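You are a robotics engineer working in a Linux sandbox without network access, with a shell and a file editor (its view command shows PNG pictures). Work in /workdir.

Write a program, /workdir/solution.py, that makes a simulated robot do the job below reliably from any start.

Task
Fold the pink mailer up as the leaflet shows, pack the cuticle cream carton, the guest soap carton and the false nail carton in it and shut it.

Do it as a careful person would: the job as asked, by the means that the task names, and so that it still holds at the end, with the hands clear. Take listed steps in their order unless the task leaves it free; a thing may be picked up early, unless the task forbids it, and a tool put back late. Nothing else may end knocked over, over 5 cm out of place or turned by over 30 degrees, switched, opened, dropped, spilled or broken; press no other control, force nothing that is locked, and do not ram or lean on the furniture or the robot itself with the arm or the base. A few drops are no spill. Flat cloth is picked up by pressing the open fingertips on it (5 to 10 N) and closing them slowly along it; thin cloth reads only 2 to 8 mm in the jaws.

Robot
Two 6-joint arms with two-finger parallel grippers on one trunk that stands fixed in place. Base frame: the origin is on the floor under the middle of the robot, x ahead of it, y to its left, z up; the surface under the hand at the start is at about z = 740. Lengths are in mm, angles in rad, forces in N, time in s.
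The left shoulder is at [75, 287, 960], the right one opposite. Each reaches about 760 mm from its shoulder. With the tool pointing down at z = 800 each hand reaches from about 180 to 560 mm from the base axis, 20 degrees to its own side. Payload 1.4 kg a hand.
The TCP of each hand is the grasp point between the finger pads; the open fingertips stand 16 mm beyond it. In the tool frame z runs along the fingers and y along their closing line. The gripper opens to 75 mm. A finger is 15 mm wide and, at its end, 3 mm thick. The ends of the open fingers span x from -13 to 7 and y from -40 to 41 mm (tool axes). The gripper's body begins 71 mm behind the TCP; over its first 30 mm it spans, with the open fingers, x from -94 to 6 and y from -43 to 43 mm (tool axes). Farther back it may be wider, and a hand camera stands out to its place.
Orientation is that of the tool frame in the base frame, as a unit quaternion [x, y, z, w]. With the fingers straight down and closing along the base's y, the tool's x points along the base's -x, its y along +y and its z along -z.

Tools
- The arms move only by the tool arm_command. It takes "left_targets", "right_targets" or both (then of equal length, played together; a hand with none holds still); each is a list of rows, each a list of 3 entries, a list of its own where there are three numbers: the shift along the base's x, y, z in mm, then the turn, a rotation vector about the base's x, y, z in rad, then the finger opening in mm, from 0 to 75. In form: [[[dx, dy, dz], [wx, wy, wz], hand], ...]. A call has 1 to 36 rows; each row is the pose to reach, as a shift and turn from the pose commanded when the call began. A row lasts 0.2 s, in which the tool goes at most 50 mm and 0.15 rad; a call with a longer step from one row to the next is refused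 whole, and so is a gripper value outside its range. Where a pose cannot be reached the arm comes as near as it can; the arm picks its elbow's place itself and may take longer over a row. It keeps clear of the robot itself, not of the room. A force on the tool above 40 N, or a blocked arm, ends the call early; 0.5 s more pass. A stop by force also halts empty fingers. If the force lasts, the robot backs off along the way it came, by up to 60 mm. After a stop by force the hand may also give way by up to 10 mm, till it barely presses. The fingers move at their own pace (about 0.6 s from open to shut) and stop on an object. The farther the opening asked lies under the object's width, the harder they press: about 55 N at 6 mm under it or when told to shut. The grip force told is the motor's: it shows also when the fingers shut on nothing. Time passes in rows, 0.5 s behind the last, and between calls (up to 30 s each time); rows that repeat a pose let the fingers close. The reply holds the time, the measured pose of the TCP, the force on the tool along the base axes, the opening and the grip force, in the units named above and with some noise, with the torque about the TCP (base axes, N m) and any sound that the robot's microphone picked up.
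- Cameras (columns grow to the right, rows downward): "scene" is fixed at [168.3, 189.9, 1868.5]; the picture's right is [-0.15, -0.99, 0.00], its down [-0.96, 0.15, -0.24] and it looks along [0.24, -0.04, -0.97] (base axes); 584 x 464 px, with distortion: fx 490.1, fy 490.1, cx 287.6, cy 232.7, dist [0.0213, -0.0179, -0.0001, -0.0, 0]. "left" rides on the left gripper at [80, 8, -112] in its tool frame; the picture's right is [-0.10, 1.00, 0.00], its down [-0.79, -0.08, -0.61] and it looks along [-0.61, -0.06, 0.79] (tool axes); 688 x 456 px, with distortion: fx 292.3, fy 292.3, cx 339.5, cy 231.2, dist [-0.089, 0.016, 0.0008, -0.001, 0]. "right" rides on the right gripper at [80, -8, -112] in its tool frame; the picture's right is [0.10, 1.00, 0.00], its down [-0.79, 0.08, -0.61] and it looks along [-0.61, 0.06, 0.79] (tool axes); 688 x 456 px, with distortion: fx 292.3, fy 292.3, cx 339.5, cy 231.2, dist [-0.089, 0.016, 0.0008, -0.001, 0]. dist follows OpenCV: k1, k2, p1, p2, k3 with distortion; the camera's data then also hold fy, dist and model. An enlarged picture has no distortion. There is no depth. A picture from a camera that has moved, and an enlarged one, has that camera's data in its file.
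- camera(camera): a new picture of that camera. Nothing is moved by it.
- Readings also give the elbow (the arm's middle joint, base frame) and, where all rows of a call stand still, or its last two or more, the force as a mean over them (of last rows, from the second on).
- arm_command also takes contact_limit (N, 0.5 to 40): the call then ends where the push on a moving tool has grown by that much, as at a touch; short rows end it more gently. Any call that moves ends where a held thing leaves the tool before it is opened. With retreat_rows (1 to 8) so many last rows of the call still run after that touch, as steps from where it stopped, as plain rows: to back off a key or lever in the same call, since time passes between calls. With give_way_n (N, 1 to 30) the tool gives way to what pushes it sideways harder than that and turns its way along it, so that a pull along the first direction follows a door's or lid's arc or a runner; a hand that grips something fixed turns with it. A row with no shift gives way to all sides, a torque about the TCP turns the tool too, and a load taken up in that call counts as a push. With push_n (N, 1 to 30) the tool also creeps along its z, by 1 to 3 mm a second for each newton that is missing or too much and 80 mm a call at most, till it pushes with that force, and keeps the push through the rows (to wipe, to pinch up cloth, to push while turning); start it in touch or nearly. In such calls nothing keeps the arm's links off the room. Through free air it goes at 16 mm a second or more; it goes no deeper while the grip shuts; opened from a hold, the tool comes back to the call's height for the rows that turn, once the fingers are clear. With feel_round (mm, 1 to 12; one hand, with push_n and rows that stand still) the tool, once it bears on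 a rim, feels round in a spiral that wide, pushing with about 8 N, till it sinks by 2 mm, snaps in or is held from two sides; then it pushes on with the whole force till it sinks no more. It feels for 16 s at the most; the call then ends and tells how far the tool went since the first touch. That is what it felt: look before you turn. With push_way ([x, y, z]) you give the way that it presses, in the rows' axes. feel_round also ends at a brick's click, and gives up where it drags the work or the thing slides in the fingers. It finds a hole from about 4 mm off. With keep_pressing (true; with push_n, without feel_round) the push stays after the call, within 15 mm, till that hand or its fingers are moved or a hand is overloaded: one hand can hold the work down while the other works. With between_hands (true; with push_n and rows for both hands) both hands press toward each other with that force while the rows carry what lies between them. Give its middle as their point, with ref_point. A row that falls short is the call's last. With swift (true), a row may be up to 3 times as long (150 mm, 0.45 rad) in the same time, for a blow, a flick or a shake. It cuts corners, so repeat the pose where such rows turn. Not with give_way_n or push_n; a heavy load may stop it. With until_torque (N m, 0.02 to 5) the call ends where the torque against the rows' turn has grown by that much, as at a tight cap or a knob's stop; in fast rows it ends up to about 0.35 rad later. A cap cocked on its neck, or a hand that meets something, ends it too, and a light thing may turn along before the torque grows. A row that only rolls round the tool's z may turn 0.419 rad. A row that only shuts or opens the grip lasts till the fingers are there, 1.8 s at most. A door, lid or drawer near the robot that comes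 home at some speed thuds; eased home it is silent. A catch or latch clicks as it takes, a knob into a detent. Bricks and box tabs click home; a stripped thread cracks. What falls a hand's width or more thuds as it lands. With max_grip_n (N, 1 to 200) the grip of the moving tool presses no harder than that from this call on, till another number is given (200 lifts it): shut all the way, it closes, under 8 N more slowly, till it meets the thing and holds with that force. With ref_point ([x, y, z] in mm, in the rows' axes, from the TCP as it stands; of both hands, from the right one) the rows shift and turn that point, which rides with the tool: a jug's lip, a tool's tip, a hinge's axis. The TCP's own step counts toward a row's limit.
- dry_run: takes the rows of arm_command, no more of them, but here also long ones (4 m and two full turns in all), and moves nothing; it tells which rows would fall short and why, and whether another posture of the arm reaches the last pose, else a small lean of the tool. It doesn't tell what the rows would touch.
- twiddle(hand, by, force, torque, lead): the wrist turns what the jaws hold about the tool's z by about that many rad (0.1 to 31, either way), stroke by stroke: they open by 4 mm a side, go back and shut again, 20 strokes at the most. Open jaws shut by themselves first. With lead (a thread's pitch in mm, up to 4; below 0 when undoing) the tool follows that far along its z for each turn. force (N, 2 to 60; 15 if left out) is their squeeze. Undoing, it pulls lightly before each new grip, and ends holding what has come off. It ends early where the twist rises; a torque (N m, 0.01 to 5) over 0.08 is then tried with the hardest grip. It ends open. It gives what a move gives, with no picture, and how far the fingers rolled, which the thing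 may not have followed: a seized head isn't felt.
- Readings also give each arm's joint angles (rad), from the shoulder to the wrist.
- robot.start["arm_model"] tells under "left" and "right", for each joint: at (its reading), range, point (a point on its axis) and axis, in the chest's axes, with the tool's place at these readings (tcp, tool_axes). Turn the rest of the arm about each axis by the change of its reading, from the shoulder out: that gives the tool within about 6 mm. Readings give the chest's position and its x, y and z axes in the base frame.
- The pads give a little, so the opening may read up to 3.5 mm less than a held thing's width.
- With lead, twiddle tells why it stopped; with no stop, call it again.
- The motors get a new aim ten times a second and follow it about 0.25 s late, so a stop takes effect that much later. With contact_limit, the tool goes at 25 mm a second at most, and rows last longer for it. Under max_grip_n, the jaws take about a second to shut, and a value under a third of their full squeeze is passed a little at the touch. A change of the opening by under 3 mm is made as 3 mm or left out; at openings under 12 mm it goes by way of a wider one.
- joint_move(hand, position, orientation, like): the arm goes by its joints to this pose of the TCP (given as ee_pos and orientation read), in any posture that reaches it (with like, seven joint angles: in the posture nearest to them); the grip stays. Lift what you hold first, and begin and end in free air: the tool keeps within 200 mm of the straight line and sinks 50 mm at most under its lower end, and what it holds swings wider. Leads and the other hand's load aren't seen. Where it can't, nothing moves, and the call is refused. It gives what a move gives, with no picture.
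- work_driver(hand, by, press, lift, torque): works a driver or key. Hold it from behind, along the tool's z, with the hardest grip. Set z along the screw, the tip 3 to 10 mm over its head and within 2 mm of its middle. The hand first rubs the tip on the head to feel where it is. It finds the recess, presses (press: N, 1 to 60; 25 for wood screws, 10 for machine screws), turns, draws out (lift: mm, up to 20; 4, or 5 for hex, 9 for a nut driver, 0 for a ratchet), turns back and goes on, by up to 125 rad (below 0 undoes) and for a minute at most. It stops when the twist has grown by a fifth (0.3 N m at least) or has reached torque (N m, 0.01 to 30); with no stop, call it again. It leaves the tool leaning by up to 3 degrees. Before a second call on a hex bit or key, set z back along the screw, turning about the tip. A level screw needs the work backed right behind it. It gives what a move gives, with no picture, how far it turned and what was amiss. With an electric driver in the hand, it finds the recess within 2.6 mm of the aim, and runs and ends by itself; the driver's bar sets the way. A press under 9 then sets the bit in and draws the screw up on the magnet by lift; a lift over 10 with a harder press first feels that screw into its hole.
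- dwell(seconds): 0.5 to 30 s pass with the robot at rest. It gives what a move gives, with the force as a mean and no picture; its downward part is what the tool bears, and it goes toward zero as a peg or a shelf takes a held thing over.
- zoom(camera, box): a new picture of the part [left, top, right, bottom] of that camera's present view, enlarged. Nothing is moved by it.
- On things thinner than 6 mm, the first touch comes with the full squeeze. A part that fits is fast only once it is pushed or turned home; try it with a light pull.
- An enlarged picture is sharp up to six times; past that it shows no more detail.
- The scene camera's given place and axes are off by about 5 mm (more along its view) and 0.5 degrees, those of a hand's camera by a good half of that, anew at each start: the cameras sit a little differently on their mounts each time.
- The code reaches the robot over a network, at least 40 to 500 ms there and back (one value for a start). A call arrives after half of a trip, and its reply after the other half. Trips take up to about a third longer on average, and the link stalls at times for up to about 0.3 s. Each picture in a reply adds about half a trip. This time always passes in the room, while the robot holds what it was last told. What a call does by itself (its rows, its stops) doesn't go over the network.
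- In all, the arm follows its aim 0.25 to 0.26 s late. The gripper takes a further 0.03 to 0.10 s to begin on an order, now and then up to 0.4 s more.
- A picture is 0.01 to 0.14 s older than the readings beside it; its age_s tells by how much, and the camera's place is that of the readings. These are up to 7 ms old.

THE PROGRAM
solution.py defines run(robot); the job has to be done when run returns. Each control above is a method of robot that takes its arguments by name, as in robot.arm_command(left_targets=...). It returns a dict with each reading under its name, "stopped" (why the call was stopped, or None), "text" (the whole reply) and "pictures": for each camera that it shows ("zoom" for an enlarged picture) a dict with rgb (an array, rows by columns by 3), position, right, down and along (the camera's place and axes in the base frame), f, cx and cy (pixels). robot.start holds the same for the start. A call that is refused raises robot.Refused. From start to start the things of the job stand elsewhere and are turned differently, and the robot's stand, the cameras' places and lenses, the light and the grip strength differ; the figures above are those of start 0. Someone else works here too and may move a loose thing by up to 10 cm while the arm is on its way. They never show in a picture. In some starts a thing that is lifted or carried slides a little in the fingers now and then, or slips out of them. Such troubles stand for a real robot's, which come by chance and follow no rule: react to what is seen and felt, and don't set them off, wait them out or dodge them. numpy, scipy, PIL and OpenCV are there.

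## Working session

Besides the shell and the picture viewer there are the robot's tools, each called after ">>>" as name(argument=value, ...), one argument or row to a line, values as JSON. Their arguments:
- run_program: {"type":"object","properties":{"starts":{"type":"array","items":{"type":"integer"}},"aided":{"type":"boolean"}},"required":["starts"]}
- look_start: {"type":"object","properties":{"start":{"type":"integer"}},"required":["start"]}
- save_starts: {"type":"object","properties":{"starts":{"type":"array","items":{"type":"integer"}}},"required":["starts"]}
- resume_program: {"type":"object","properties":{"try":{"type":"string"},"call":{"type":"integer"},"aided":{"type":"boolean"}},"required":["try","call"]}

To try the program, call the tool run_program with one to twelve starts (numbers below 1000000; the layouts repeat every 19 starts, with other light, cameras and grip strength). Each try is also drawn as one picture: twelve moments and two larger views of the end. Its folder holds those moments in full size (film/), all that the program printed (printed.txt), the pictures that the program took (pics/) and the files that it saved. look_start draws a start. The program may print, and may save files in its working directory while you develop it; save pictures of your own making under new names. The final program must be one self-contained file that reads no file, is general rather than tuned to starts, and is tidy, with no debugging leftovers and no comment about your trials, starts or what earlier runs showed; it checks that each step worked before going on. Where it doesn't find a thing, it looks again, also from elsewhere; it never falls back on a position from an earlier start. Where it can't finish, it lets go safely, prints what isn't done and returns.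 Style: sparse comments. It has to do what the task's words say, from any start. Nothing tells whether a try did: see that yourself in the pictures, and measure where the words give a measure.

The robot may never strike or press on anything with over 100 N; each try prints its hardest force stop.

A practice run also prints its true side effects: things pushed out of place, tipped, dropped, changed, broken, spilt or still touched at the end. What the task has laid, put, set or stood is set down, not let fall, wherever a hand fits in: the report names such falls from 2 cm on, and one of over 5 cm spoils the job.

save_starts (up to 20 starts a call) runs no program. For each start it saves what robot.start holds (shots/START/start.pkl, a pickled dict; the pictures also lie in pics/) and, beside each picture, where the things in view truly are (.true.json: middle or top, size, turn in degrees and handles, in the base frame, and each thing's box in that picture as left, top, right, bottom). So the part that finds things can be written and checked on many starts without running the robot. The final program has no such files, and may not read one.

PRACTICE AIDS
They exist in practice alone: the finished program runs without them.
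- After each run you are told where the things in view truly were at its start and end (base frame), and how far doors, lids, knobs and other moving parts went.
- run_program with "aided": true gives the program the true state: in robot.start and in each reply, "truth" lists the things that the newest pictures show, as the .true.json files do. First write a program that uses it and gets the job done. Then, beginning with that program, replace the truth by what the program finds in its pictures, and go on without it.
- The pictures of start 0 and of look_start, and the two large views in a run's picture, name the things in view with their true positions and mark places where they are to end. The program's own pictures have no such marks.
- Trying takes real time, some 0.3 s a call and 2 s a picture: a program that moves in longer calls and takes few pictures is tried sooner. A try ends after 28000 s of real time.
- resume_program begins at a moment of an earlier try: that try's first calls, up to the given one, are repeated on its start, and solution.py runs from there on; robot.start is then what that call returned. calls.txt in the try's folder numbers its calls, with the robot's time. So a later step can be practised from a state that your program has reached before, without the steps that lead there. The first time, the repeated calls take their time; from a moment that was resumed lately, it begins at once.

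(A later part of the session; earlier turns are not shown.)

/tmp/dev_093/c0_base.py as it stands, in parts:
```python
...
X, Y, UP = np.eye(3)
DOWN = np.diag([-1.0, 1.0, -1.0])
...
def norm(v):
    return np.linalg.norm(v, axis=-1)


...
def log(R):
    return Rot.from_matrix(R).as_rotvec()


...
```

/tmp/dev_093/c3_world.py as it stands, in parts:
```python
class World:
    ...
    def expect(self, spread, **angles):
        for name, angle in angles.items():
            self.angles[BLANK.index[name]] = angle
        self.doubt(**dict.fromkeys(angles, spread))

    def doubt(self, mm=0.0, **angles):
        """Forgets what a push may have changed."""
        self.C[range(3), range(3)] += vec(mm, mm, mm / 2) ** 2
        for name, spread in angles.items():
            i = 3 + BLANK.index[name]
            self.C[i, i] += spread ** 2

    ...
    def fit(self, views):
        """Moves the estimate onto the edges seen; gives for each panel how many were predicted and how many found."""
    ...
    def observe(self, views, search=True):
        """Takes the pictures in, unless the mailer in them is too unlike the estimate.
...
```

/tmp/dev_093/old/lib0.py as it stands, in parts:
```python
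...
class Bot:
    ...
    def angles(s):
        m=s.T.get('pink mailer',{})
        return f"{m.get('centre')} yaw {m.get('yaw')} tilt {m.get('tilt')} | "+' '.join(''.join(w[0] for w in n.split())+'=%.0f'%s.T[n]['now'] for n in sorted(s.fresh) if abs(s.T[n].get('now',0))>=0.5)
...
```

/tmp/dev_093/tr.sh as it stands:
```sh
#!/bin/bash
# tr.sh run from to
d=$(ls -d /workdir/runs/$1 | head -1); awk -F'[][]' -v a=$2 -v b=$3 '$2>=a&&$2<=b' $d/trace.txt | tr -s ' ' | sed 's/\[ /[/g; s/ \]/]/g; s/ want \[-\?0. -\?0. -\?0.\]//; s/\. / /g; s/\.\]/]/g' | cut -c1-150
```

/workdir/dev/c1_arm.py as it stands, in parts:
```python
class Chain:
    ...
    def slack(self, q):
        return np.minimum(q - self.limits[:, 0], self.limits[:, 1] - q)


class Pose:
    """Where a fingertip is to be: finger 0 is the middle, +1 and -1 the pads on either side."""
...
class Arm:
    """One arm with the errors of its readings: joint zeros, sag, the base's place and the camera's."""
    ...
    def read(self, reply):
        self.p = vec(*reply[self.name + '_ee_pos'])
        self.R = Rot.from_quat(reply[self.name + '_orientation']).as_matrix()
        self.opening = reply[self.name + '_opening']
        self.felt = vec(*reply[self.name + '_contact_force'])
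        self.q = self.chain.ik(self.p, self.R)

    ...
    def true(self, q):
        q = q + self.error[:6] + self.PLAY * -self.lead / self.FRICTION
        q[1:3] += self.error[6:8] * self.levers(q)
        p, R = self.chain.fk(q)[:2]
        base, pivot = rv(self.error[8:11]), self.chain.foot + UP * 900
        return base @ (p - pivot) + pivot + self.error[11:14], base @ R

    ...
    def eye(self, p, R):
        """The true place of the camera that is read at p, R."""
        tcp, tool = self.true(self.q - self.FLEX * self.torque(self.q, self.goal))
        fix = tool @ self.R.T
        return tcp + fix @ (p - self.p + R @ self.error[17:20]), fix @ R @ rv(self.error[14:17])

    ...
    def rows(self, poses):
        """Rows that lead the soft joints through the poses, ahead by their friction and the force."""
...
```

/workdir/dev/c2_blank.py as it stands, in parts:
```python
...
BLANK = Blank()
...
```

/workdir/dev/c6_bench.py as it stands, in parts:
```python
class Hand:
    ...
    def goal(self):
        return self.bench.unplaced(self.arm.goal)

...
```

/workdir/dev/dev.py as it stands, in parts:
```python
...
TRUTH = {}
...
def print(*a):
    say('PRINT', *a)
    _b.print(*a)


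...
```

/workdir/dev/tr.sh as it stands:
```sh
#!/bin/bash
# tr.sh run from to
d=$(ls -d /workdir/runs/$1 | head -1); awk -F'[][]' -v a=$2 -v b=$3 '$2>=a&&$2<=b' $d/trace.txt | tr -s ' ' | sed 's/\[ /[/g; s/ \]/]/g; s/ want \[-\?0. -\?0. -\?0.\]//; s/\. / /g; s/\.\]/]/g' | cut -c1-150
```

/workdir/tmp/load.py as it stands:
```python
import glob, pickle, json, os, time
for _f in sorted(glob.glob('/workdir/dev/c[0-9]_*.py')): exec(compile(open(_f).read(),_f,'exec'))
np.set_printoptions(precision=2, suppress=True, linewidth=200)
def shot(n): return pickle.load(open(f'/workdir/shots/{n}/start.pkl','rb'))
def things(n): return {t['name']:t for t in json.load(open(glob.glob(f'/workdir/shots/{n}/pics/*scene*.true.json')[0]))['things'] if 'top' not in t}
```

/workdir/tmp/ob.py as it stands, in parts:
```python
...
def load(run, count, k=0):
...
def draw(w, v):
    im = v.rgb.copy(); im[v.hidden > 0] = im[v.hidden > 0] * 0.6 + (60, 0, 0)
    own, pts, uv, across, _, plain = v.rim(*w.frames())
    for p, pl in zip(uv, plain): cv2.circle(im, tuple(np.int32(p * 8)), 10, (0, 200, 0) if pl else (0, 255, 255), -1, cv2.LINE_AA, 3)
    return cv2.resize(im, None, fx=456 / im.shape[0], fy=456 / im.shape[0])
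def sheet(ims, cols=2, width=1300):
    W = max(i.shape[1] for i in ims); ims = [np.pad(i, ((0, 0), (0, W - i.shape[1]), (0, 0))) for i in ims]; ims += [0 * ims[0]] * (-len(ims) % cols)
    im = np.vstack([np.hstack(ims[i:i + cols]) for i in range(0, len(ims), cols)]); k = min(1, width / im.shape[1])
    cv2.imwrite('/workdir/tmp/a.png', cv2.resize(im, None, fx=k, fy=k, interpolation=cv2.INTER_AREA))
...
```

View /workdir/tmp/a.png

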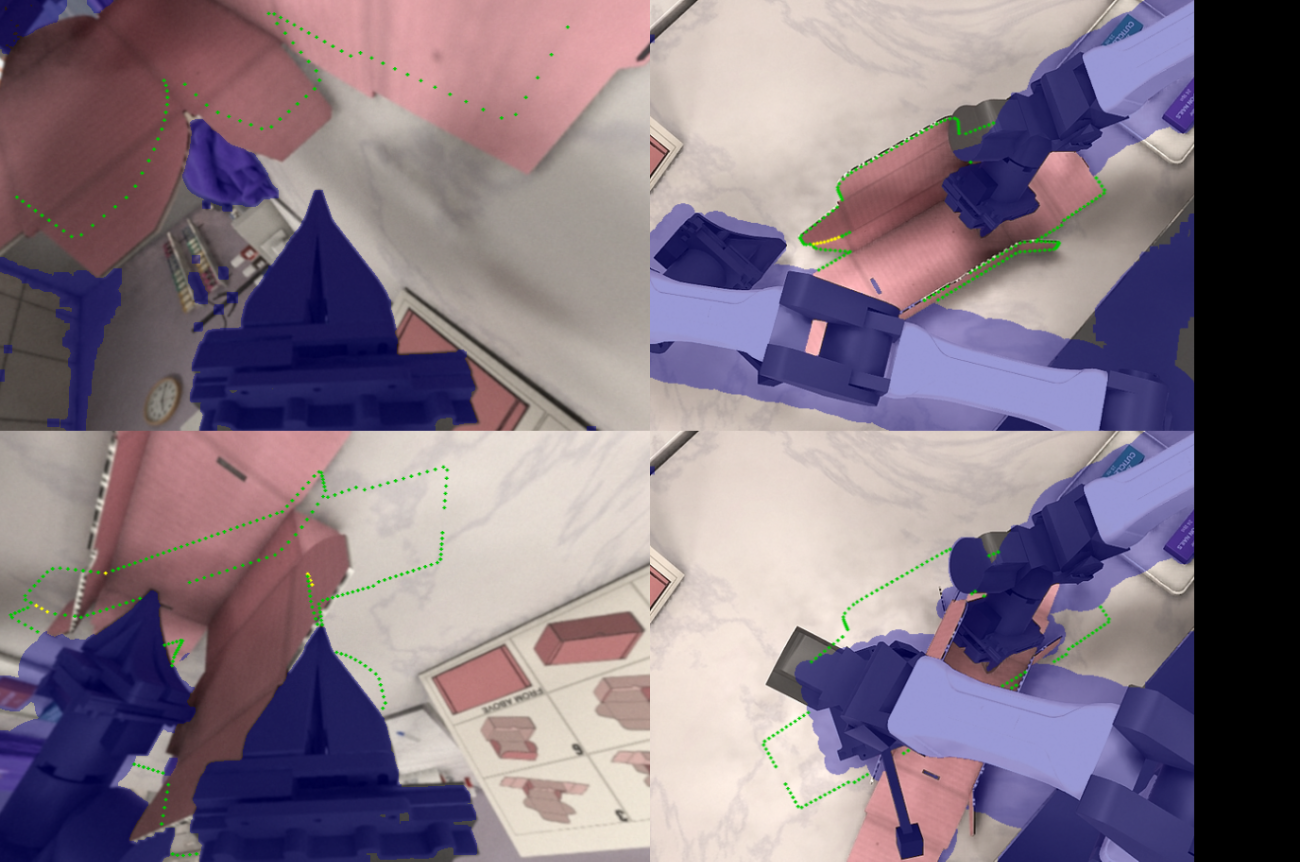

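```bash
cd /workdir; cat tmp/ob.py | head -70; for s in 1 8 19 29 31 32 34 36 37; do echo $s $(awk '/== tuck_ear_1_back/{f=1;n=0} f&&/obs l\+s/{print $1,$4; f=0}' runs/096_start$s/log.txt); done; for s in 1 2 3 4 6 7 8 9; do echo $s $(awk '/== tuck_ear_1_back/{f=1;n=0} f&&/obs l\+s/{print $1,$4; f=0}' runs/095_start$s/log.txt); done
```

```text
import sys
exec(open('/workdir/tmp/load.py').read())
_d = open('/workdir/dev/dev.py').read()
_S = {}; TRUTH = {}
exec(_d[_d.index('def _restore'):_d.index("@_wrap(World, 'observe')")])
def picture(run, count):
    p = pickle.load(open(f'/workdir/runs/{run}/im/{count}.pkl', 'rb')); p['rgb'] = cv2.imdecode(p['rgb'], 1)
    return p
class R0: pass
_jobs = {}
def load(run, count, k=0):
    s = pickle.load(open(sorted(glob.glob(f'/workdir/runs/{run}/obs/{count:04d}_*'), key=lambda f: int(f.split('_')[-1][:-4]))[k], 'rb'))
    if run not in _jobs:
        r = R0(); r.start = pickle.load(open(f'/workdir/runs/{run}/start.pkl', 'rb')); _jobs[run] = Job(r)
    w = _jobs[run]; TRUTH.clear(); _restore(w, s); _S['shown'] = {n: w[n] for n in BLANK.index}
    views = []
    for cam, c in s['views']:
        pic = picture(run, c); w.arms.call = lambda *a, **k: {'pictures': {cam: pic}}
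        v = w.view(cam); v.rgb = cv2.undistort(np.ascontiguousarray(pic['rgb'][:, :, ::-1]), np.r_[np.c_[np.diag(v.f), v.c], [UP]], vec(*pic.get('dist', np.zeros(5)))); v.count = c
        views.append(v)
    return w, views, s
def draw(w, v):
    im = v.rgb.copy(); im[v.hidden > 0] = im[v.hidden > 0] * 0.6 + (60, 0, 0)
    own, pts, uv, across, _, plain = v.rim(*w.frames())
    for p, pl in zip(uv, plain): cv2.circle(im, tuple(np.int32(p * 8)), 10, (0, 200, 0) if pl else (0, 255, 255), -1, cv2.LINE_AA, 3)
    return cv2.resize(im, None, fx=456 / im.shape[0], fy=456 / im.shape[0])
def sheet(ims, cols=2, width=1300):
    W = max(i.shape[1] for i in ims); ims = [np.pad(i, ((0, 0), (0, W - i.shape[1]), (0, 0))) for i in ims]; ims += [0 * ims[0]] * (-len(ims) % cols)
    im = np.vstack([np.hstack(ims[i:i + cols]) for i in range(0, len(ims), cols)]); k = min(1, width / im.shape[1])
    cv2.imwrite('/workdir/tmp/a.png', cv2.resize(im, None, fx=k, fy=k, interpolation=cv2.INTER_AREA))
if __name__ == '__main__':
    ims = []
    for c in sys.argv[2:]:
        w, views, s = load(sys.argv[1], *map(int, c.split('.')))
        print('prior', {n: f'{w[n]:.0f}~{w.spread(n):.0f}' for n in BLANK.index if w[n] or w.spread(n)})
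        ok = w.observe(views, *s['args'][0], **s['args'][1]); print(ok, w.place, _compare(w, views[0].count))
        ims += [draw(w, v) for v in views]
    sheet(ims)
1 [344] 0.48
8 [432] 0.44 [470] 0.43
19 [256] 0.82
29 [277] 0.78
31 [301] 0.58
32 [397] 0.84
34 [282] 0.71
36 [433] 0.71
37 [348] 0.55 [420] 0.67 [430] 0.70
1
2 [292] 0.83
3 [304] 0.63
4 [340] 0.80
6 [276] 0.83
7 [263] 0.55
8
9 [293] 0.76
```

```bash
cd /workdir; cat > tmp/post.py <<'E'
exec(open('/workdir/tmp/ob.py').read().split("if __name__")[0])
for run, c in [('096_start1',344),('096_start8',432),('096_start8',470),('096_start19',256),('096_start29',277),('096_start31',301),('096_start32',397),('096_start34',282),('096_start36',433),('096_start37',348),('095_start3',304),('095_start7',263),('095_start4',340)]:
    w, views, s = load(run, c)
    a = w.arms.left; v = views[0]
    q = a.q; lim = a.chain.limits
    p0, R0_ = v.p.copy(), v.R.copy()
    w.observe(views[1:])
    w.jitter = np.r_[np.radians([2.5] * 3), [8] * 3]; w.C[:] = 0
    for k in range(2):
        pr, f = w.fit(views[:1])
    print(run, 'q', np.degrees(q).round(), 'slack', np.degrees(a.chain.slack(q)).round(), 'share %.2f' % (f.sum() / (pr.sum() + 10)), 'dR', np.degrees(log(v.R @ R0_.T)).round(1), 'dp', (v.p - p0).round(), 'err', np.degrees(a.error[:6]).round(1))
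E
python3 tmp/post.py
```

```text
096_start1 q [ 30.  50. -30.   0. -54. -50.] slack [118.  45.  15.   7.  34.  68.] share 0.46 dR [-2.4 -2.7 -2. ] dp [-10.  -1. -10.] err [-0.3  0.   0.1  4.6 -1.2  2.3]
096_start8 q [ 30.  75. -54.  -4. -56. -55.] slack [118.  41.   7.   7.  32.  63.] share 0.70 dR [-0.1 -0.3 -0.5] dp [-17.  -5.  -0.] err [ 0.1 -0.3  0.8  5.6  1.4 -0.1]
096_start8 q [ 30.  73. -52.  -5. -57. -56.] slack [118.  43.  10.   7.  31.  62.] share 0.66 dR [ 0.1 -0.  -0.5] dp [-17.  -5.   1.] err [ 0.1 -0.3  0.8  5.6  1.4 -0.1]
096_start19 q [ 27.  64. -42.  -2. -55. -49.] slack [121.  42.   9.   5.  33.  69.] share 0.64 dR [-0.2 -0.6 -0.7] dp [-1. -1. -3.] err [-0.1 -0.1  0.5  0.6 -1.   0.8]
096_start29 q [ 30.  72. -52.  -1. -56. -51.] slack [118.  43.  11.   6.  32.  67.] share 0.62 dR [ 0.3  0.1 -0.3] dp [-3. -5. -0.] err [-0.1  0.3  0.8  1.2  0.1  1.5]
096_start31 q [ 29.  60. -51.  11. -56. -49.] slack [119.  42.  11.   5.  32.  69.] share 0.35 dR [-2.2 -2.7 -2.1] dp [-3. -1. -8.] err [ 0.2  0.   0.5 -1.7 -0.7  1.1]
096_start32 q [ 28.  68. -53.   3. -56. -46.] slack [120.  44.  13.   8.  32.  72.] share 0.59 dR [ 0.3 -0.3 -0.8] dp [-1. -4. -0.] err [-0.2  0.6  0.2  0.2 -1.1 -3.6]
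096_start34 q [ 31.  68. -60.  10. -57. -50.] slack [117.  44.  13.   8.  31.  68.] share 0.62 dR [ 0.2 -0.4 -0. ] dp [-5. -4. -1.] err [-0.5  0.3  0.4  1.5  0.7 -0.9]
096_start36 q [ 29.  76. -61.   3. -54. -55.] slack [119.  42.   8.   5.  34.  63.] share 0.57 dR [ 0.3 -0.3 -0.4] dp [-4. -5.  0.] err [ 0.5  0.3  0.1  1.2 -1.9  0.1]
096_start37 q [ 30.  68. -56.   7. -53. -50.] slack [118.  42.   9.   5.  35.  68.] share 0.72 dR [ 0.4  0.7 -0.3] dp [-13.  -9.  -2.] err [ 0.4  0.9  0.8  4.1 -1.6 -1.2]
095_start3 q [ 29.  68. -52.   3. -57. -47.] slack [119.  42.  10.   5.  31.  71.] share 0.69 dR [ 0.3  0.1 -0.4] dp [-2. -5. -1.] err [-0.3  0.7  0.4  1.4  0.9 -2.4]
095_start7 q [ 30.  64. -51.   4. -59. -53.] slack [118.  42.   8.   6.  29.  65.] share 0.65 dR [-0.1 -0.1 -0.6] dp [-3. -7. -2.] err [-0.2  0.2  0.4  1.7  1.4 -1.4]
095_start4 q [ 29.  57. -38.   2. -56. -51.] slack [119.  44.  14.   5.  32.  67.] share 0.65 dR [ 0.4 -0.1 -0.5] dp [-2. -4. -0.] err [-0.1  0.3  0.4 -0.1  0.6  0.1]
```

```bash
cd /workdir; cat > tmp/post.py <<'E'
exec(open('/workdir/tmp/ob.py').read().split("if __name__")[0])
ims = []
for run, c in [('096_start8',432),('096_start37',348),('096_start1',344),('096_start31',301)]:
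    w, views, s = load(run, c)
    a = w.arms.left; v = views[0]
    p0, R0_ = v.p.copy(), v.R.copy()
    w.observe(views[1:])
    ims.append(draw(w, v))
    w.jitter = np.r_[np.radians([2.5] * 3), [8] * 3]; w.C[:] = 0
    pr, f = w.fit(views[:1])
    ims.append(draw(w, v))
    print(run, 'share %.2f' % (f.sum() / (pr.sum() + 10)), 'dR', np.degrees(log(v.R @ R0_.T)).round(1), 'dp', (v.p - p0).round(), 'cam', p0.round(), w.place.round(), a.felt)
sheet(ims, width=1100)
E
python3 tmp/post.py; bash dev/tr.sh 096_start8 429 436;  bash dev/tr.sh 096_start8 468 478
```

```text
096_start8 share 0.70 dR [-0.1 -0.3 -0.5] dp [-17.  -5.  -0.] cam [418. 511. 814.] [366. 279. -19.] [-6.6 -5.7 -0.4]
096_start37 share 0.72 dR [ 0.4  0.7 -0.3] dp [-13.  -9.  -2.] cam [412. 510. 817.] [368. 277. -17.] [-0.9 -1.1  1.3]
096_start1 share 0.46 dR [-2.4 -2.7 -2. ] dp [-10.  -1. -10.] cam [393. 494. 825.] [354. 267. -15.] [-2.2 -3.   2. ]
096_start31 share 0.35 dR [-2.2 -2.7 -2.1] dp [-3. -1. -8.] cam [387. 501. 818.] [351. 273. -15.] [-4.4 -4.3  0.8]
[429] steady<tuck_ear r tip [-13.6 -55.9 -2.3] err [1.5 -5.7 -8.7] want [0 0 -27] F [-2 -5.6 28.3] g 0.0 
[430] go<approach l tip [106.4 160.7 43.4] err [3.8 4.7 -5.7] F [-4.4 -7.5 -0.4] g 0.0 
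[433] approach<tuck_ear l tip [110.1 165.1 42.4] err [7.5 9.1 -6.7] F [-3.2 -6 0.8] g 0.0 
[434] settle<approach l tip [110 165.7 42] err [7.4 9.7 -7.1] F [-3.1 -7.7 0] g 0.0 
[435] settle<approach l tip [103.3 157.6 40.1] err [0.7 1.6 -9] F [3 2.2 -3.2] g 0.0 
[436] settle<approach l tip [103.3 157.2 40.2] err [0.6 1.2 -8.9] F [3.3 3.4 -3.8] g 0.0 
[468] go<approach l tip [104.8 157.5 46.8] err [1.5 1.5 -0.3] F [-1.3 -2.7 1.2] g 0.0 
[471] approach<tuck_ear l tip [101.9 155.6 45] err [-1.4 -0.4 -2.1] F [2.7 4.4 -1.5] g 0.0 
[472] settle<approach l tip [103.1 156.2 45.5] err [-0.3 0.2 -1.6] F [3.9 6.1 -2.9] g 0.0 
[473] settle<approach l tip [102.7 155.6 46] err [-0.6 -0.4 -1] F [1.8 6 -2.4] g 0.0 
[474] settle<approach l tip [102.8 156.1 45.9] err [-0.5 0.1 -1.2] F [1 1.3 -1.6] g 0.0 
[475] tuck_ear<advance l tip [115.4 112.9 20] err [12 4.9 2.9] F [6.9 7.1 -1] g 0.0 
[476] settle<tuck_ear l tip [114.4 113.8 18.6] err [11.1 5.8 1.5] F [1.1 -1.6 2.4] g 0.0 
[477] settle<tuck_ear l tip [113.7 111.4 18.3] err [10.4 3.4 1.2] F [3.7 0.5 2.4] g 0.0 
[478] settle<tuck_ear l tip [101.7 102.7 17.7] err [-1.6 -5.3 0.6] F [7.3 4.5 0.2] g 0.0 
```

View /workdir/tmp/a.png

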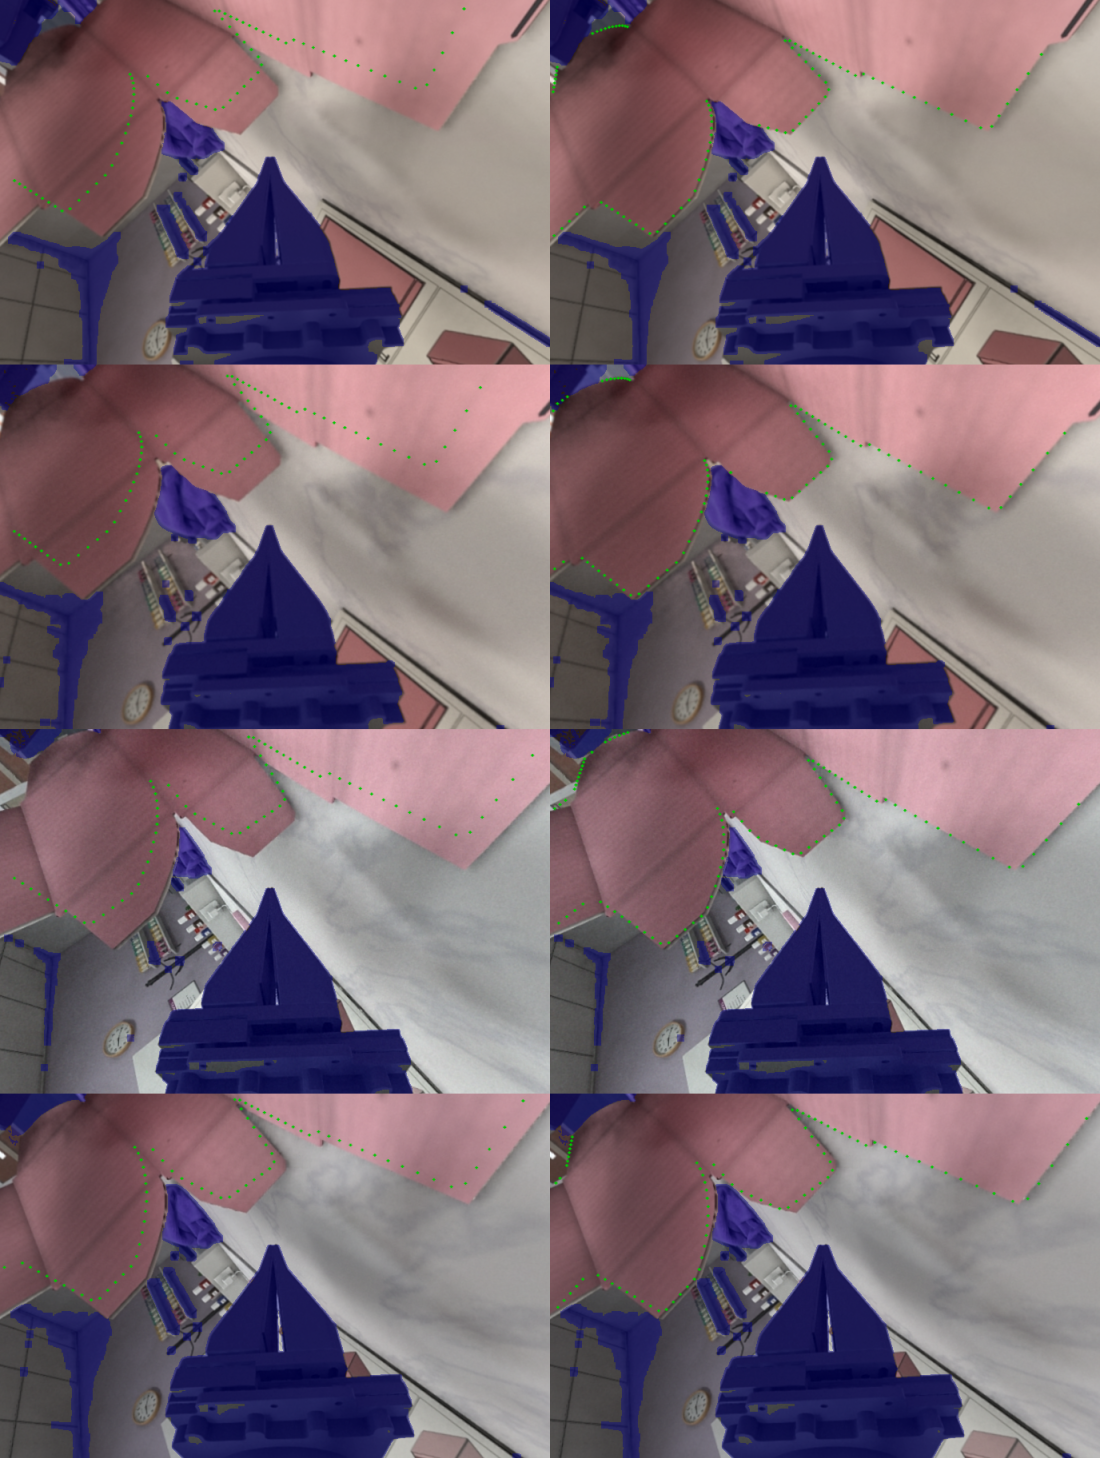

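```bash
cd /workdir; cat > tmp/post.py <<'E'
exec(open('/workdir/tmp/ob.py').read().split("if __name__")[0])
for run, c in [('096_start8',432),('096_start37',348),('096_start1',344),('096_start31',301),('095_start7',263)]:
    w, views, s = load(run, c)
    a = w.arms.left; v = views[0]
    w.observe(views[1:])
    if run[-2:] in ('t1', '31'): w.expect(1, flap=25 if run[-2:] == 't1' else 18)
    x0 = w.x.copy(); out = []
    for js in [(0,), (1,), (2,), (3,), (4,), (5,), (2, 3), (1, 2, 3), (3, 4, 5)]:
        w.x[:] = x0; w.C[:] = 0
        for j in js: w.C[26 + j, 26 + j] = np.radians(3) ** 2
        w.doubt(back=1.5, lid=2, bearL=2, wingL=2)
        pr, f = w.fit([v])
        out.append('%s %.2f %s' % (js, f.sum() / (pr.sum() + 10), np.degrees((w.x - x0)[26:32][list(js)]).round(1)))
    print(run, ' | '.join(out))
    w.x[:] = x0
    print('   err', np.degrees(a.error[:6]).round(1), (a.error[6:8] * 1e5).round(1), np.degrees(a.error[8:11]).round(1), a.error[11:14].round(), np.degrees(a.error[14:17]).round(1), a.error[17:].round(1))
    st = pickle.load(open(f'/workdir/runs/{run}/start.pkl', 'rb'))
print(st['arm_model']['left']['range'], st['arm_model']['left']['at'], np.degrees(a.chain.limits), np.degrees(a.chain.bend))
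E
python3 tmp/post.py
```

```text
096_start8 (0,) 0.05 [4.5] | (1,) 0.18 [1.4] | (2,) 0.36 [2.9] | (3,) 0.06 [-1.5] | (4,) 0.10 [3.8] | (5,) 0.05 [-2.1] | (2, 3) 0.42 [2.9 1.2] | (1, 2, 3) 0.51 [-3.7  8.9 -3.3] | (3, 4, 5) 0.38 [ 4.1  3.3 -0.2]
   err [ 0.1 -0.3  0.8  5.6  1.4 -0.1] [0.7 1.4] [-0.1  0.   0.1] [30.  1. -4.] [-0.1  0.1  0.1] [ 0.1 -0.4 -3.3]
096_start37 (0,) 0.09 [5.4] | (1,) 0.24 [1.5] | (2,) 0.42 [3.6] | (3,) 0.08 [4.3] | (4,) 0.13 [3.1] | (5,) 0.12 [-4.6] | (2, 3) 0.42 [3.6 0. ] | (1, 2, 3) 0.49 [-1.6  6.1 -1.9] | (3, 4, 5) 0.35 [3.5 3.6 0.7]
   err [ 0.4  0.9  0.8  4.1 -1.6 -1.2] [1.1 1.5] [ 0.2 -1.4  0.2] [35.  5. -4.] [-0.1  0.   0.1] [ 1.3 -2.6 -2. ]
096_start1 (0,) 0.06 [2.8] | (1,) 0.22 [1.2] | (2,) 0.38 [1.9] | (3,) 0.10 [2.4] | (4,) 0.11 [2.2] | (5,) 0.07 [-2.1] | (2, 3) 0.27 [2.3 0.4] | (1, 2, 3) 0.39 [-2.9  6.8 -3. ] | (3, 4, 5) 0.36 [ 3.4  1.9 -1.4]
   err [-0.3  0.   0.1  4.6 -1.2  2.3] [1.6 1.6] [ 0.1 -0.4 -0.2] [19.  3. -6.] [-0.2 -0.1 -0.2] [ 1.2 -2.7  2.2]
096_start31 (0,) 0.38 [-0.5] | (1,) 0.41 [0.5] | (2,) 0.39 [0.8] | (3,) 0.29 [1.2] | (4,) 0.29 [0.4] | (5,) 0.32 [-0.2] | (2, 3) 0.25 [0.5 1.1] | (1, 2, 3) 0.32 [-2.8  5.4 -2.5] | (3, 4, 5) 0.37 [ 2.9 -0.  -2.7]
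   err [ 0.2  0.   0.5 -1.7 -0.7  1.1] [0.9 1.6] [ 0.1 -0.4  0.1] [-9.  7.  1.] [ 0.1 -0.2 -0.1] [-0.9  2.6  0.4]
095_start7 (0,) 0.67 [-0.8] | (1,) 0.45 [0.3] | (2,) 0.47 [1.5] | (3,) 0.46 [0.6] | (4,) 0.45 [0.3] | (5,) 0.44 [0.3] | (2, 3) 0.47 [1.3 0.3] | (1, 2, 3) 0.60 [-2.1  4.8 -2.1] | (3, 4, 5) 0.42 [ 0.8  0.6 -0.1]
   err [-0.2  0.2  0.4  1.7  1.4 -1.4] [1.  1.6] [ 0.2 -0.8 -0.1] [  4. -13.  -3.] [-0.3  0.2  0.1] [ 1.2  1.4 -0.8]
[[-2.58309, 3.01942], [-1.53589, 2.05949], [0.0, 0.0], [0.03491, 3.05433], [-1.53589, 1.53589], [0.03491, 3.10669], [-2.05949, 2.05949]] [0.27594, 0.22253, 0.0, 1.56259, 1.35036, 1.5783, 0.26599] [[-173.    148.  ]
 [-100.75  105.25]
 [ -58.58   81.21]
 [-165.72   10.28]
 [ -88.     88.  ]
 [-118.    118.  ]] 75.77002219726917
```

```bash
cd /workdir; cat > tmp/eyes.py <<'E'
"""True camera poses from pictures with the true mailer state: eyes.py run ... -> tmp/eyes/run.pkl"""
exec(open('/workdir/tmp/ob.py').read().split("if __name__")[0])
import os
from multiprocessing import Pool
def one(run):
    out = []; done = set()
    for f in sorted(glob.glob(f'/workdir/runs/{run}/obs/*')):
        s = pickle.load(open(f, 'rb')); count = int(os.path.basename(f)[:4])
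        cam, c = s['views'][0]
        if cam == 'scene' or c in done: continue
        done.add(c)
        w, views, s = load(run, count)
        v = views[0]; a = getattr(w.arms, cam)
        if TRUTH['pink mailer'][0] < c: continue
        m = TRUTH['pink mailer'][1]
        if m['tilt'] > 0.5 or a.goal.force.any(): continue
        if c < 400 and w.C[30, 30] > 0: w.x[:] = s['after']
        shift = w.place[:2] - m['centre'][:2]
        frozen = w.C[30, 30] == 0
        w.x[20:] = s['after'][20:]
        for n, i in BLANK.index.items():
            if n in TRUTH: w.angles[i] = TRUTH[n][1]['now']
        w.place[:] = *s['after'][:2], m['yaw'] + 90
        shift = w.place[:2] - m['centre'][:2]
        w.C[:] = 0; w.doubt(**{n: 0.4 for n in list(BLANK.index)[1:]})
        w.jitter = np.r_[np.radians([1.0] * 3), [7] * 3]
        info = {}
        pr, fo = w.fit([v])
        share = fo.sum() / (pr.sum() + 10)
        w.aim; est = w.x.copy()
        out.append(dict(cam=cam, c=c, share=share, n=fo.sum(), p=v.p - (*shift, 0), R=v.R, told=v.told, ap=a.p, aR=a.R, q=a.q, lead=a.lead, err=a.error.copy(), shift=shift, frozen=frozen))
    os.makedirs('/workdir/tmp/eyes', exist_ok=True)
    pickle.dump(out, open(f'/workdir/tmp/eyes/{run}.pkl', 'wb'))
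    return run, len(out)
if __name__ == '__main__':
    print(Pool(6).map(one, sys.argv[1:]))
E
nproc; time python3 tmp/eyes.py 096_start8 096_start37 096_start1 096_start19 096_start31 096_start34 096_start29 096_start32 096_start36; python3 - <<'E'
import pickle
s=pickle.load(open('/workdir/runs/096_start8/obs/'+sorted(__import__('os').listdir('/workdir/runs/096_start8/obs'))[5],'rb'))
print(s['truth']['pink mailer'], s['truth']['lid'])
E
```

```text
2
[('096_start8', 93), ('096_start37', 65), ('096_start1', 107), ('096_start19', 83), ('096_start31', 89), ('096_start34', 89), ('096_start29', 101), ('096_start32', 100), ('096_start36', 105)]
(20, {'name': 'pink mailer', 'centre': [336.0, 212.0, 741.0], 'size': [176.0, 103.0, 3.0], 'yaw': -100.0, 'tilt': 0, 'foot_top_z': [740.0, 743.0]}) (18, {'name': 'pink mailer lid', 'centre': [498.0, 184.0, 741.0], 'moves': 'turns', 'axis': [-0.17, -0.99, 0.0], 'pivot': [449.0, 193.0, 741.0], 'now': -0.0, 'shut_open': [90.0, 0.0]})
real	2m32.922s
user	5m1.803s
sys	0m1.195s
```

```bash
cd /workdir; cat > tmp/eyefit.py <<'E'
exec(open('/workdir/tmp/ob.py').read().split("if __name__")[0])
from scipy.optimize import least_squares
for run in sys.argv[1:]:
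    D = pickle.load(open(f'/workdir/tmp/eyes/{run}.pkl', 'rb'))
    st = pickle.load(open(f'/workdir/runs/{run}/start.pkl', 'rb'))
    for cam in ('left',):
        a = Arm(cam, st); d = [x for x in D if x['cam'] == cam and x['share'] > 0.6 and x['n'] > 40]
        e0 = [x for x in D if x['cam'] == cam][-1]['err'].copy(); sh = np.median([x['shift'] for x in D if x['frozen']], 0)
        e0[11:13] -= sh
        def res(e):
            a.error = e; r = []
            for x in d:
                a.p, a.R, a.q, a.lead = x['ap'], x['aR'], x['q'], x['lead']; a.goal = Pose(UP, DOWN)
                p, R = a.eye(*x['told'])
                r.append(np.r_[x['p'] - p, np.degrees(log(x['R'] @ R.T))])
            return np.array(r)
        r0 = res(e0)
        print(run, cam, len(d), 'rms', np.sqrt((r0 ** 2).mean(0)).round(1))
        for x, r in zip(d, r0):
            if norm(r[:3]) > 5: print('   ', x['c'], 'q', np.degrees(x['q']).round(), r.round(1), '%.2f' % x['share'])
        s = least_squares(lambda z: np.r_[(res(z * Arm.SPREAD) * (1, 1, 1, 4, 4, 4)).ravel(), z * 0.1], e0 / Arm.SPREAD, loss='soft_l1')
        e = s.x * Arm.SPREAD; r1 = res(e)
        print('  refit rms', np.sqrt((r1 ** 2).mean(0)).round(1), 'max', abs(r1).max(0).round(1))
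        for v in (e0, e): print('   err', np.degrees(v[:6]).round(1), (v[6:8] * 1e5).round(1), np.degrees(v[8:11]).round(1), v[11:14].round(), np.degrees(v[14:17]).round(1), v[17:].round(1))
E
python3 tmp/eyefit.py 096_start8 096_start37 096_start19
```

```text
096_start8 left 65 rms [4.4 2.1 1.2 0.2 0.3 0.5]
    356 q [  9.  44. -27. -23.  -1.  64.] [-10.3  -4.9   2.9  -0.4   0.1  -1.1] 0.68
    431 q [ 30.  75. -54.  -4. -56. -55.] [-15.9  -3.8   0.4   0.    0.3  -0.5] 0.71
    469 q [ 30.  73. -52.  -5. -57. -56.] [-15.2  -4.1   1.4   0.1   0.5  -0.4] 0.72
    593 q [ 47.  41.   7. -27. -15.  25.] [ 4.1  4.4 -2.7 -0.8  0.  -1.2] 0.60
    618 q [ 29.  51. -42.  -5. -41. -56.] [-10.   -2.3   2.2   0.3   0.6  -0.1] 0.85
    657 q [ 28.  51. -42.  -5. -41. -56.] [-9.1 -2.7  2.1  0.3  0.7 -0.1] 0.85
    694 q [ 29.  52. -44.  -5. -41. -56.] [-9.8 -3.8  1.7  0.3  0.7 -0.1] 0.86
    732 q [ 29.  53. -45.  -5. -41. -56.] [-7.6 -3.1  2.   0.3  0.7 -0.9] 0.85
    770 q [ 29.  55. -49.  -5. -41. -57.] [-9.5 -4.   2.2  0.3  0.7 -0.7] 0.85
    806 q [ 29.  52. -44.  -6. -41. -58.] [-7.7 -3.4  2.   0.2  0.8 -0.5] 0.86
  refit rms [4.2 1.8 1.1 0.2 0.2 0.3] max [16.2  3.9  3.7  0.8  0.7  0.7]
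   err [ 0.1 -0.3  0.8  5.6  1.4 -0.1] [0.7 1.4] [-0.1  0.   0.1] [26. -5. -4.] [-0.1  0.1  0.1] [ 0.1 -0.4 -3.3]
   err [-0.3 -0.5 -0.4  7.   1.4 -0.1] [1.8 1.2] [-0.2  0.3 -0.2] [25. -3. -6.] [-0.1  0.3  0. ] [-0.9 -2.2 -1.9]
096_start37 left 42 rms [3.5 1.5 1.2 0.2 0.3 0.3]
    38 q [-25.  57. -51. -10.   1.   2.] [-11.9  -2.9  -2.    0.7   0.5  -0. ] 0.74
    347 q [ 30.  68. -56.   7. -53. -50.] [-10.6  -3.5  -2.4   0.4   0.6  -0.4] 0.69
    401 q [-25.  49. -53. -27.  -4. -19.] [-12.5  -2.2  -4.1  -0.1   0.6   0. ] 0.71
  refit rms [2.9 1.5 1.2 0.2 0.3 0.3] max [10.5  4.6  3.4  0.6  0.7  0.7]
   err [ 0.4  0.9  0.8  4.1 -1.6 -1.2] [1.1 1.5] [ 0.2 -1.4  0.2] [21. -2. -4.] [-0.1  0.   0.1] [ 1.3 -2.6 -2. ]
   err [ 0.2  0.8  0.3  4.7 -1.5 -0.6] [2.4 3. ] [ 0.1 -1.2  0.1] [20. -2. -4.] [-0.  -0.2  0.5] [ 1.8 -3.8 -1. ]
096_start19 left 46 rms [1.6 1.5 1.5 0.2 0.2 0.4]
  refit rms [1.2 1.4 1.2 0.2 0.2 0.3] max [2.6 3.3 2.7 0.7 0.5 0.7]
   err [-0.1 -0.1  0.5  0.6 -1.   0.8] [0.8 1.6] [ 0.2 -0.5 -0.1] [ 3.  4. -2.] [-0.1  0.3  0.2] [ 1.8 -0.1  0.6]
   err [ 0.1  0.4  0.5  0.4 -0.8 -0.3] [0.6 4.2] [ 0.  -0.6  0. ] [ 4.  3. -0.] [-0.1  1.  -0.7] [-1.5 -0.3 -0.2]
```

```bash
cd /workdir; cat > tmp/eyefit2.py <<'E'
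exec(open('/workdir/tmp/ob.py').read().split("if __name__")[0])
for run in sys.argv[1:]:
    D = pickle.load(open(f'/workdir/tmp/eyes/{run}.pkl', 'rb'))
    st = pickle.load(open(f'/workdir/runs/{run}/start.pkl', 'rb'))
    cam = 'left'
    a = Arm(cam, st); d = [x for x in D if x['cam'] == cam and x['share'] > 0.55 and x['n'] > 40]
    e0 = d[-1]['err'].copy(); e0[11:13] -= np.median([x['shift'] for x in D if x['frozen']], 0)
    a.error = e0; rows = []
    for x in d:
        a.p, a.R, a.q, a.lead = x['ap'], x['aR'], x['q'], x['lead']; a.goal = Pose(UP, DOWN)
        p, R = a.eye(*x['told'])
        rows.append((x['q'][2], x['c'], np.degrees(x['q']).round(), a.p.round(), (x['p'] - p).round(), (a.true(a.q)[0] + x['p'] - p - a.p).round()))
    print(run); last = None
    for r in sorted(rows, key=lambda r: r[0]):
        if last is None or abs(r[2] - last).max() > 6:
            print(r[1], 'q', *r[2].astype(int), '| tcp', *r[3].astype(int), '| res', *r[4].astype(int), '| true-read', *r[5].astype(int))
        last = r[2]
E
python3 tmp/eyefit2.py 096_start8 096_start37 | head -75
```

```text
096_start8
431 q 30 75 -54 -4 -56 -55 | tcp 505 416 792 | res -16 -4 0 | true-read -9 -15 2
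770 q 29 55 -49 -5 -41 -57 | tcp 507 453 898 | res -9 -4 2 | true-read -7 -16 -1
356 q 9 44 -27 -23 -1 64 | tcp 528 330 874 | res -10 -5 3 | true-read -12 -9 -3
507 q -25 44 -11 -39 -2 0 | tcp 442 116 801 | res -3 2 0 | true-read 0 13 -2
9 q -13 19 -7 -12 -1 13 | tcp 370 214 956 | res -1 0 -1 | true-read 1 7 -1
593 q 47 41 7 -27 -15 25 | tcp 293 464 794 | res 4 4 -3 | true-read 12 -14 5
91 q 30 34 13 -26 -47 -68 | tcp 352 358 826 | res 3 -1 0 | true-read 7 -14 4
18 q -42 26 14 -44 30 26 | tcp 354 129 834 | res -2 3 -1 | true-read 8 19 -1
78 q -35 21 22 -51 29 17 | tcp 363 176 836 | res -1 1 0 | true-read 6 15 -2
12 q -11 8 27 -48 -7 -37 | tcp 369 242 870 | res 0 -2 1 | true-read -1 3 -6
15 q -16 7 30 -49 7 55 | tcp 356 202 863 | res -1 2 1 | true-read -1 9 -7
88 q -6 14 30 -70 -3 -4 | tcp 423 256 837 | res -1 -1 0 | true-read -2 2 -12
38 q -18 19 31 -56 -1 2 | tcp 334 207 801 | res 0 -1 0 | true-read 1 8 -2
22 q 28 19 32 -57 -1 -3 | tcp 310 429 795 | res 4 0 1 | true-read 3 -14 -1
54 q -9 17 33 -57 -1 1 | tcp 340 254 802 | res 2 0 0 | true-read 0 4 -2
442 q 18 -3 33 -47 -12 -46 | tcp 338 386 892 | res -1 -1 1 | true-read -3 -9 -9
259 q -6 15 36 -58 -2 0 | tcp 328 269 802 | res 2 1 0 | true-read 0 3 -2
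742 q 19 -6 36 -48 -12 -42 | tcp 326 386 892 | res 2 3 0 | true-read 0 -6 -10
195 q -7 15 36 -58 -2 0 | tcp 325 264 801 | res 2 0 0 | true-read 0 3 -2
703 q 19 -6 36 -47 -12 -42 | tcp 324 384 893 | res 1 1 0 | true-read -1 -8 -10
75 q 7 8 37 -74 -29 -7 | tcp 405 269 857 | res 1 -1 -1 | true-read 1 -4 -14
667 q 18 -7 37 -48 -11 -41 | tcp 322 381 892 | res 1 1 0 | true-read -1 -8 -10
501 q -9 -22 38 -30 5 41 | tcp 261 252 937 | res -2 3 1 | true-read -2 7 -7
391 q 19 -8 38 -47 -11 -44 | tcp 316 386 892 | res 3 1 1 | true-read 1 -8 -8
555 q -1 2 40 -48 -1 78 | tcp 327 247 849 | res 3 1 1 | true-read 2 2 -6
138 q 15 -10 40 -48 -9 -39 | tcp 311 368 892 | res 3 0 1 | true-read 0 -8 -9
498 q 46 -7 41 -41 -10 -70 | tcp 219 480 873 | res 1 3 -1 | true-read 5 -20 -7
35 q 6 -13 43 -49 -9 -30 | tcp 309 321 890 | res 0 -1 1 | true-read -2 -4 -8
552 q 12 -16 45 -49 -6 -22 | tcp 293 348 894 | res 2 3 0 | true-read 0 -4 -10
85 q 21 -1 51 -71 -14 51 | tcp 340 331 839 | res 2 -1 1 | true-read 3 -12 -11
524 q 37 -28 52 -39 -12 -46 | tcp 209 410 894 | res 0 2 2 | true-read 2 -16 -7
216 q 20 1 54 -63 -2 54 | tcp 282 337 805 | res 2 -2 0 | true-read 1 -13 -5
539 q 14 -13 54 -48 -1 75 | tcp 264 303 847 | res 1 3 1 | true-read 0 -4 -6
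278 q 21 1 54 -63 -3 53 | tcp 279 338 804 | res 2 -1 1 | true-read 1 -12 -5
81 q -27 -9 59 -72 11 -54 | tcp 306 248 836 | res 1 0 -1 | true-read 5 11 -11
394 q -1 -10 59 -58 -2 74 | tcp 259 247 823 | res 1 3 0 | true-read 0 3 -8
096_start37
347 q 30 68 -56 7 -53 -50 | tcp 488 415 787 | res -11 -3 -2 | true-read -1 -11 5
401 q -25 49 -53 -27 -4 -19 | tcp 592 57 895 | res -13 -2 -4 | true-read -9 7 -17
38 q -25 57 -51 -10 1 2 | tcp 500 95 798 | res -12 -3 -2 | true-read -8 7 -4
273 q 8 38 -32 -11 1 67 | tcp 524 329 873 | res -3 -1 2 | true-read -4 -5 0
479 q -26 35 -32 -23 4 15 | tcp 504 82 894 | res -3 -2 0 | true-read -1 7 -8
9 q -14 23 -27 4 -1 14 | tcp 410 196 958 | res -1 0 -2 | true-read 0 3 -2
18 q -41 27 -2 -28 33 25 | tcp 388 112 841 | res 2 4 1 | true-read 7 17 -2
142 q 30 29 7 -13 -44 -67 | tcp 343 362 822 | res 2 0 -1 | true-read 11 -11 7
12 q -14 10 12 -34 -5 -34 | tcp 400 225 869 | res 1 1 0 | true-read 1 4 -5
15 q -17 9 15 -33 9 57 | tcp 384 188 863 | res 0 2 0 | true-read -1 6 -4
22 q -23 20 17 -41 0 4 | tcp 352 177 798 | res 0 -2 0 | true-read 2 6 -1
129 q -35 15 18 -39 31 17 | tcp 364 181 837 | res -1 3 -1 | true-read 3 14 -4
53 q 45 15 24 -44 3 -4 | tcp 262 514 797 | res 3 -1 3 | true-read 9 -22 1
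139 q -6 8 25 -57 -1 -3 | tcp 423 262 836 | res 0 0 -1 | true-read -1 1 -9
105 q -8 10 30 -45 1 3 | tcp 326 265 800 | res 1 0 0 | true-read 0 1 -1
126 q 7 2 33 -61 -26 -7 | tcp 399 274 851 | res 1 1 -1 | true-read 1 -4 -7
305 q 17 -15 34 -35 -7 -40 | tcp 305 383 890 | res 0 -2 1 | true-read 0 -12 -5
71 q -4 3 40 -48 1 3 | tcp 287 286 800 | res 1 1 0 | true-read 0 -1 -1
50 q 26 -21 41 -33 -9 -48 | tcp 258 404 886 | res 0 -1 1 | true-read 3 -15 -5
35 q 9 -28 46 -37 3 11 | tcp 263 333 885 | res 2 -1 1 | true-read 1 -9 -6
136 q 21 -6 46 -60 -11 51 | tcp 336 336 830 | res 2 -1 1 | true-read 3 -12 -4
169 q 18 -5 51 -52 0 57 | tcp 272 331 800 | res 1 0 1 | true-read 2 -12 -2
132 q -27 -15 55 -61 13 -53 | tcp 306 256 836 | res 1 0 -1 | true-read 3 7 -10
308 q -5 -16 56 -47 1 81 | tcp 254 241 817 | res 3 1 1 | true-read 1 -2 -4
```

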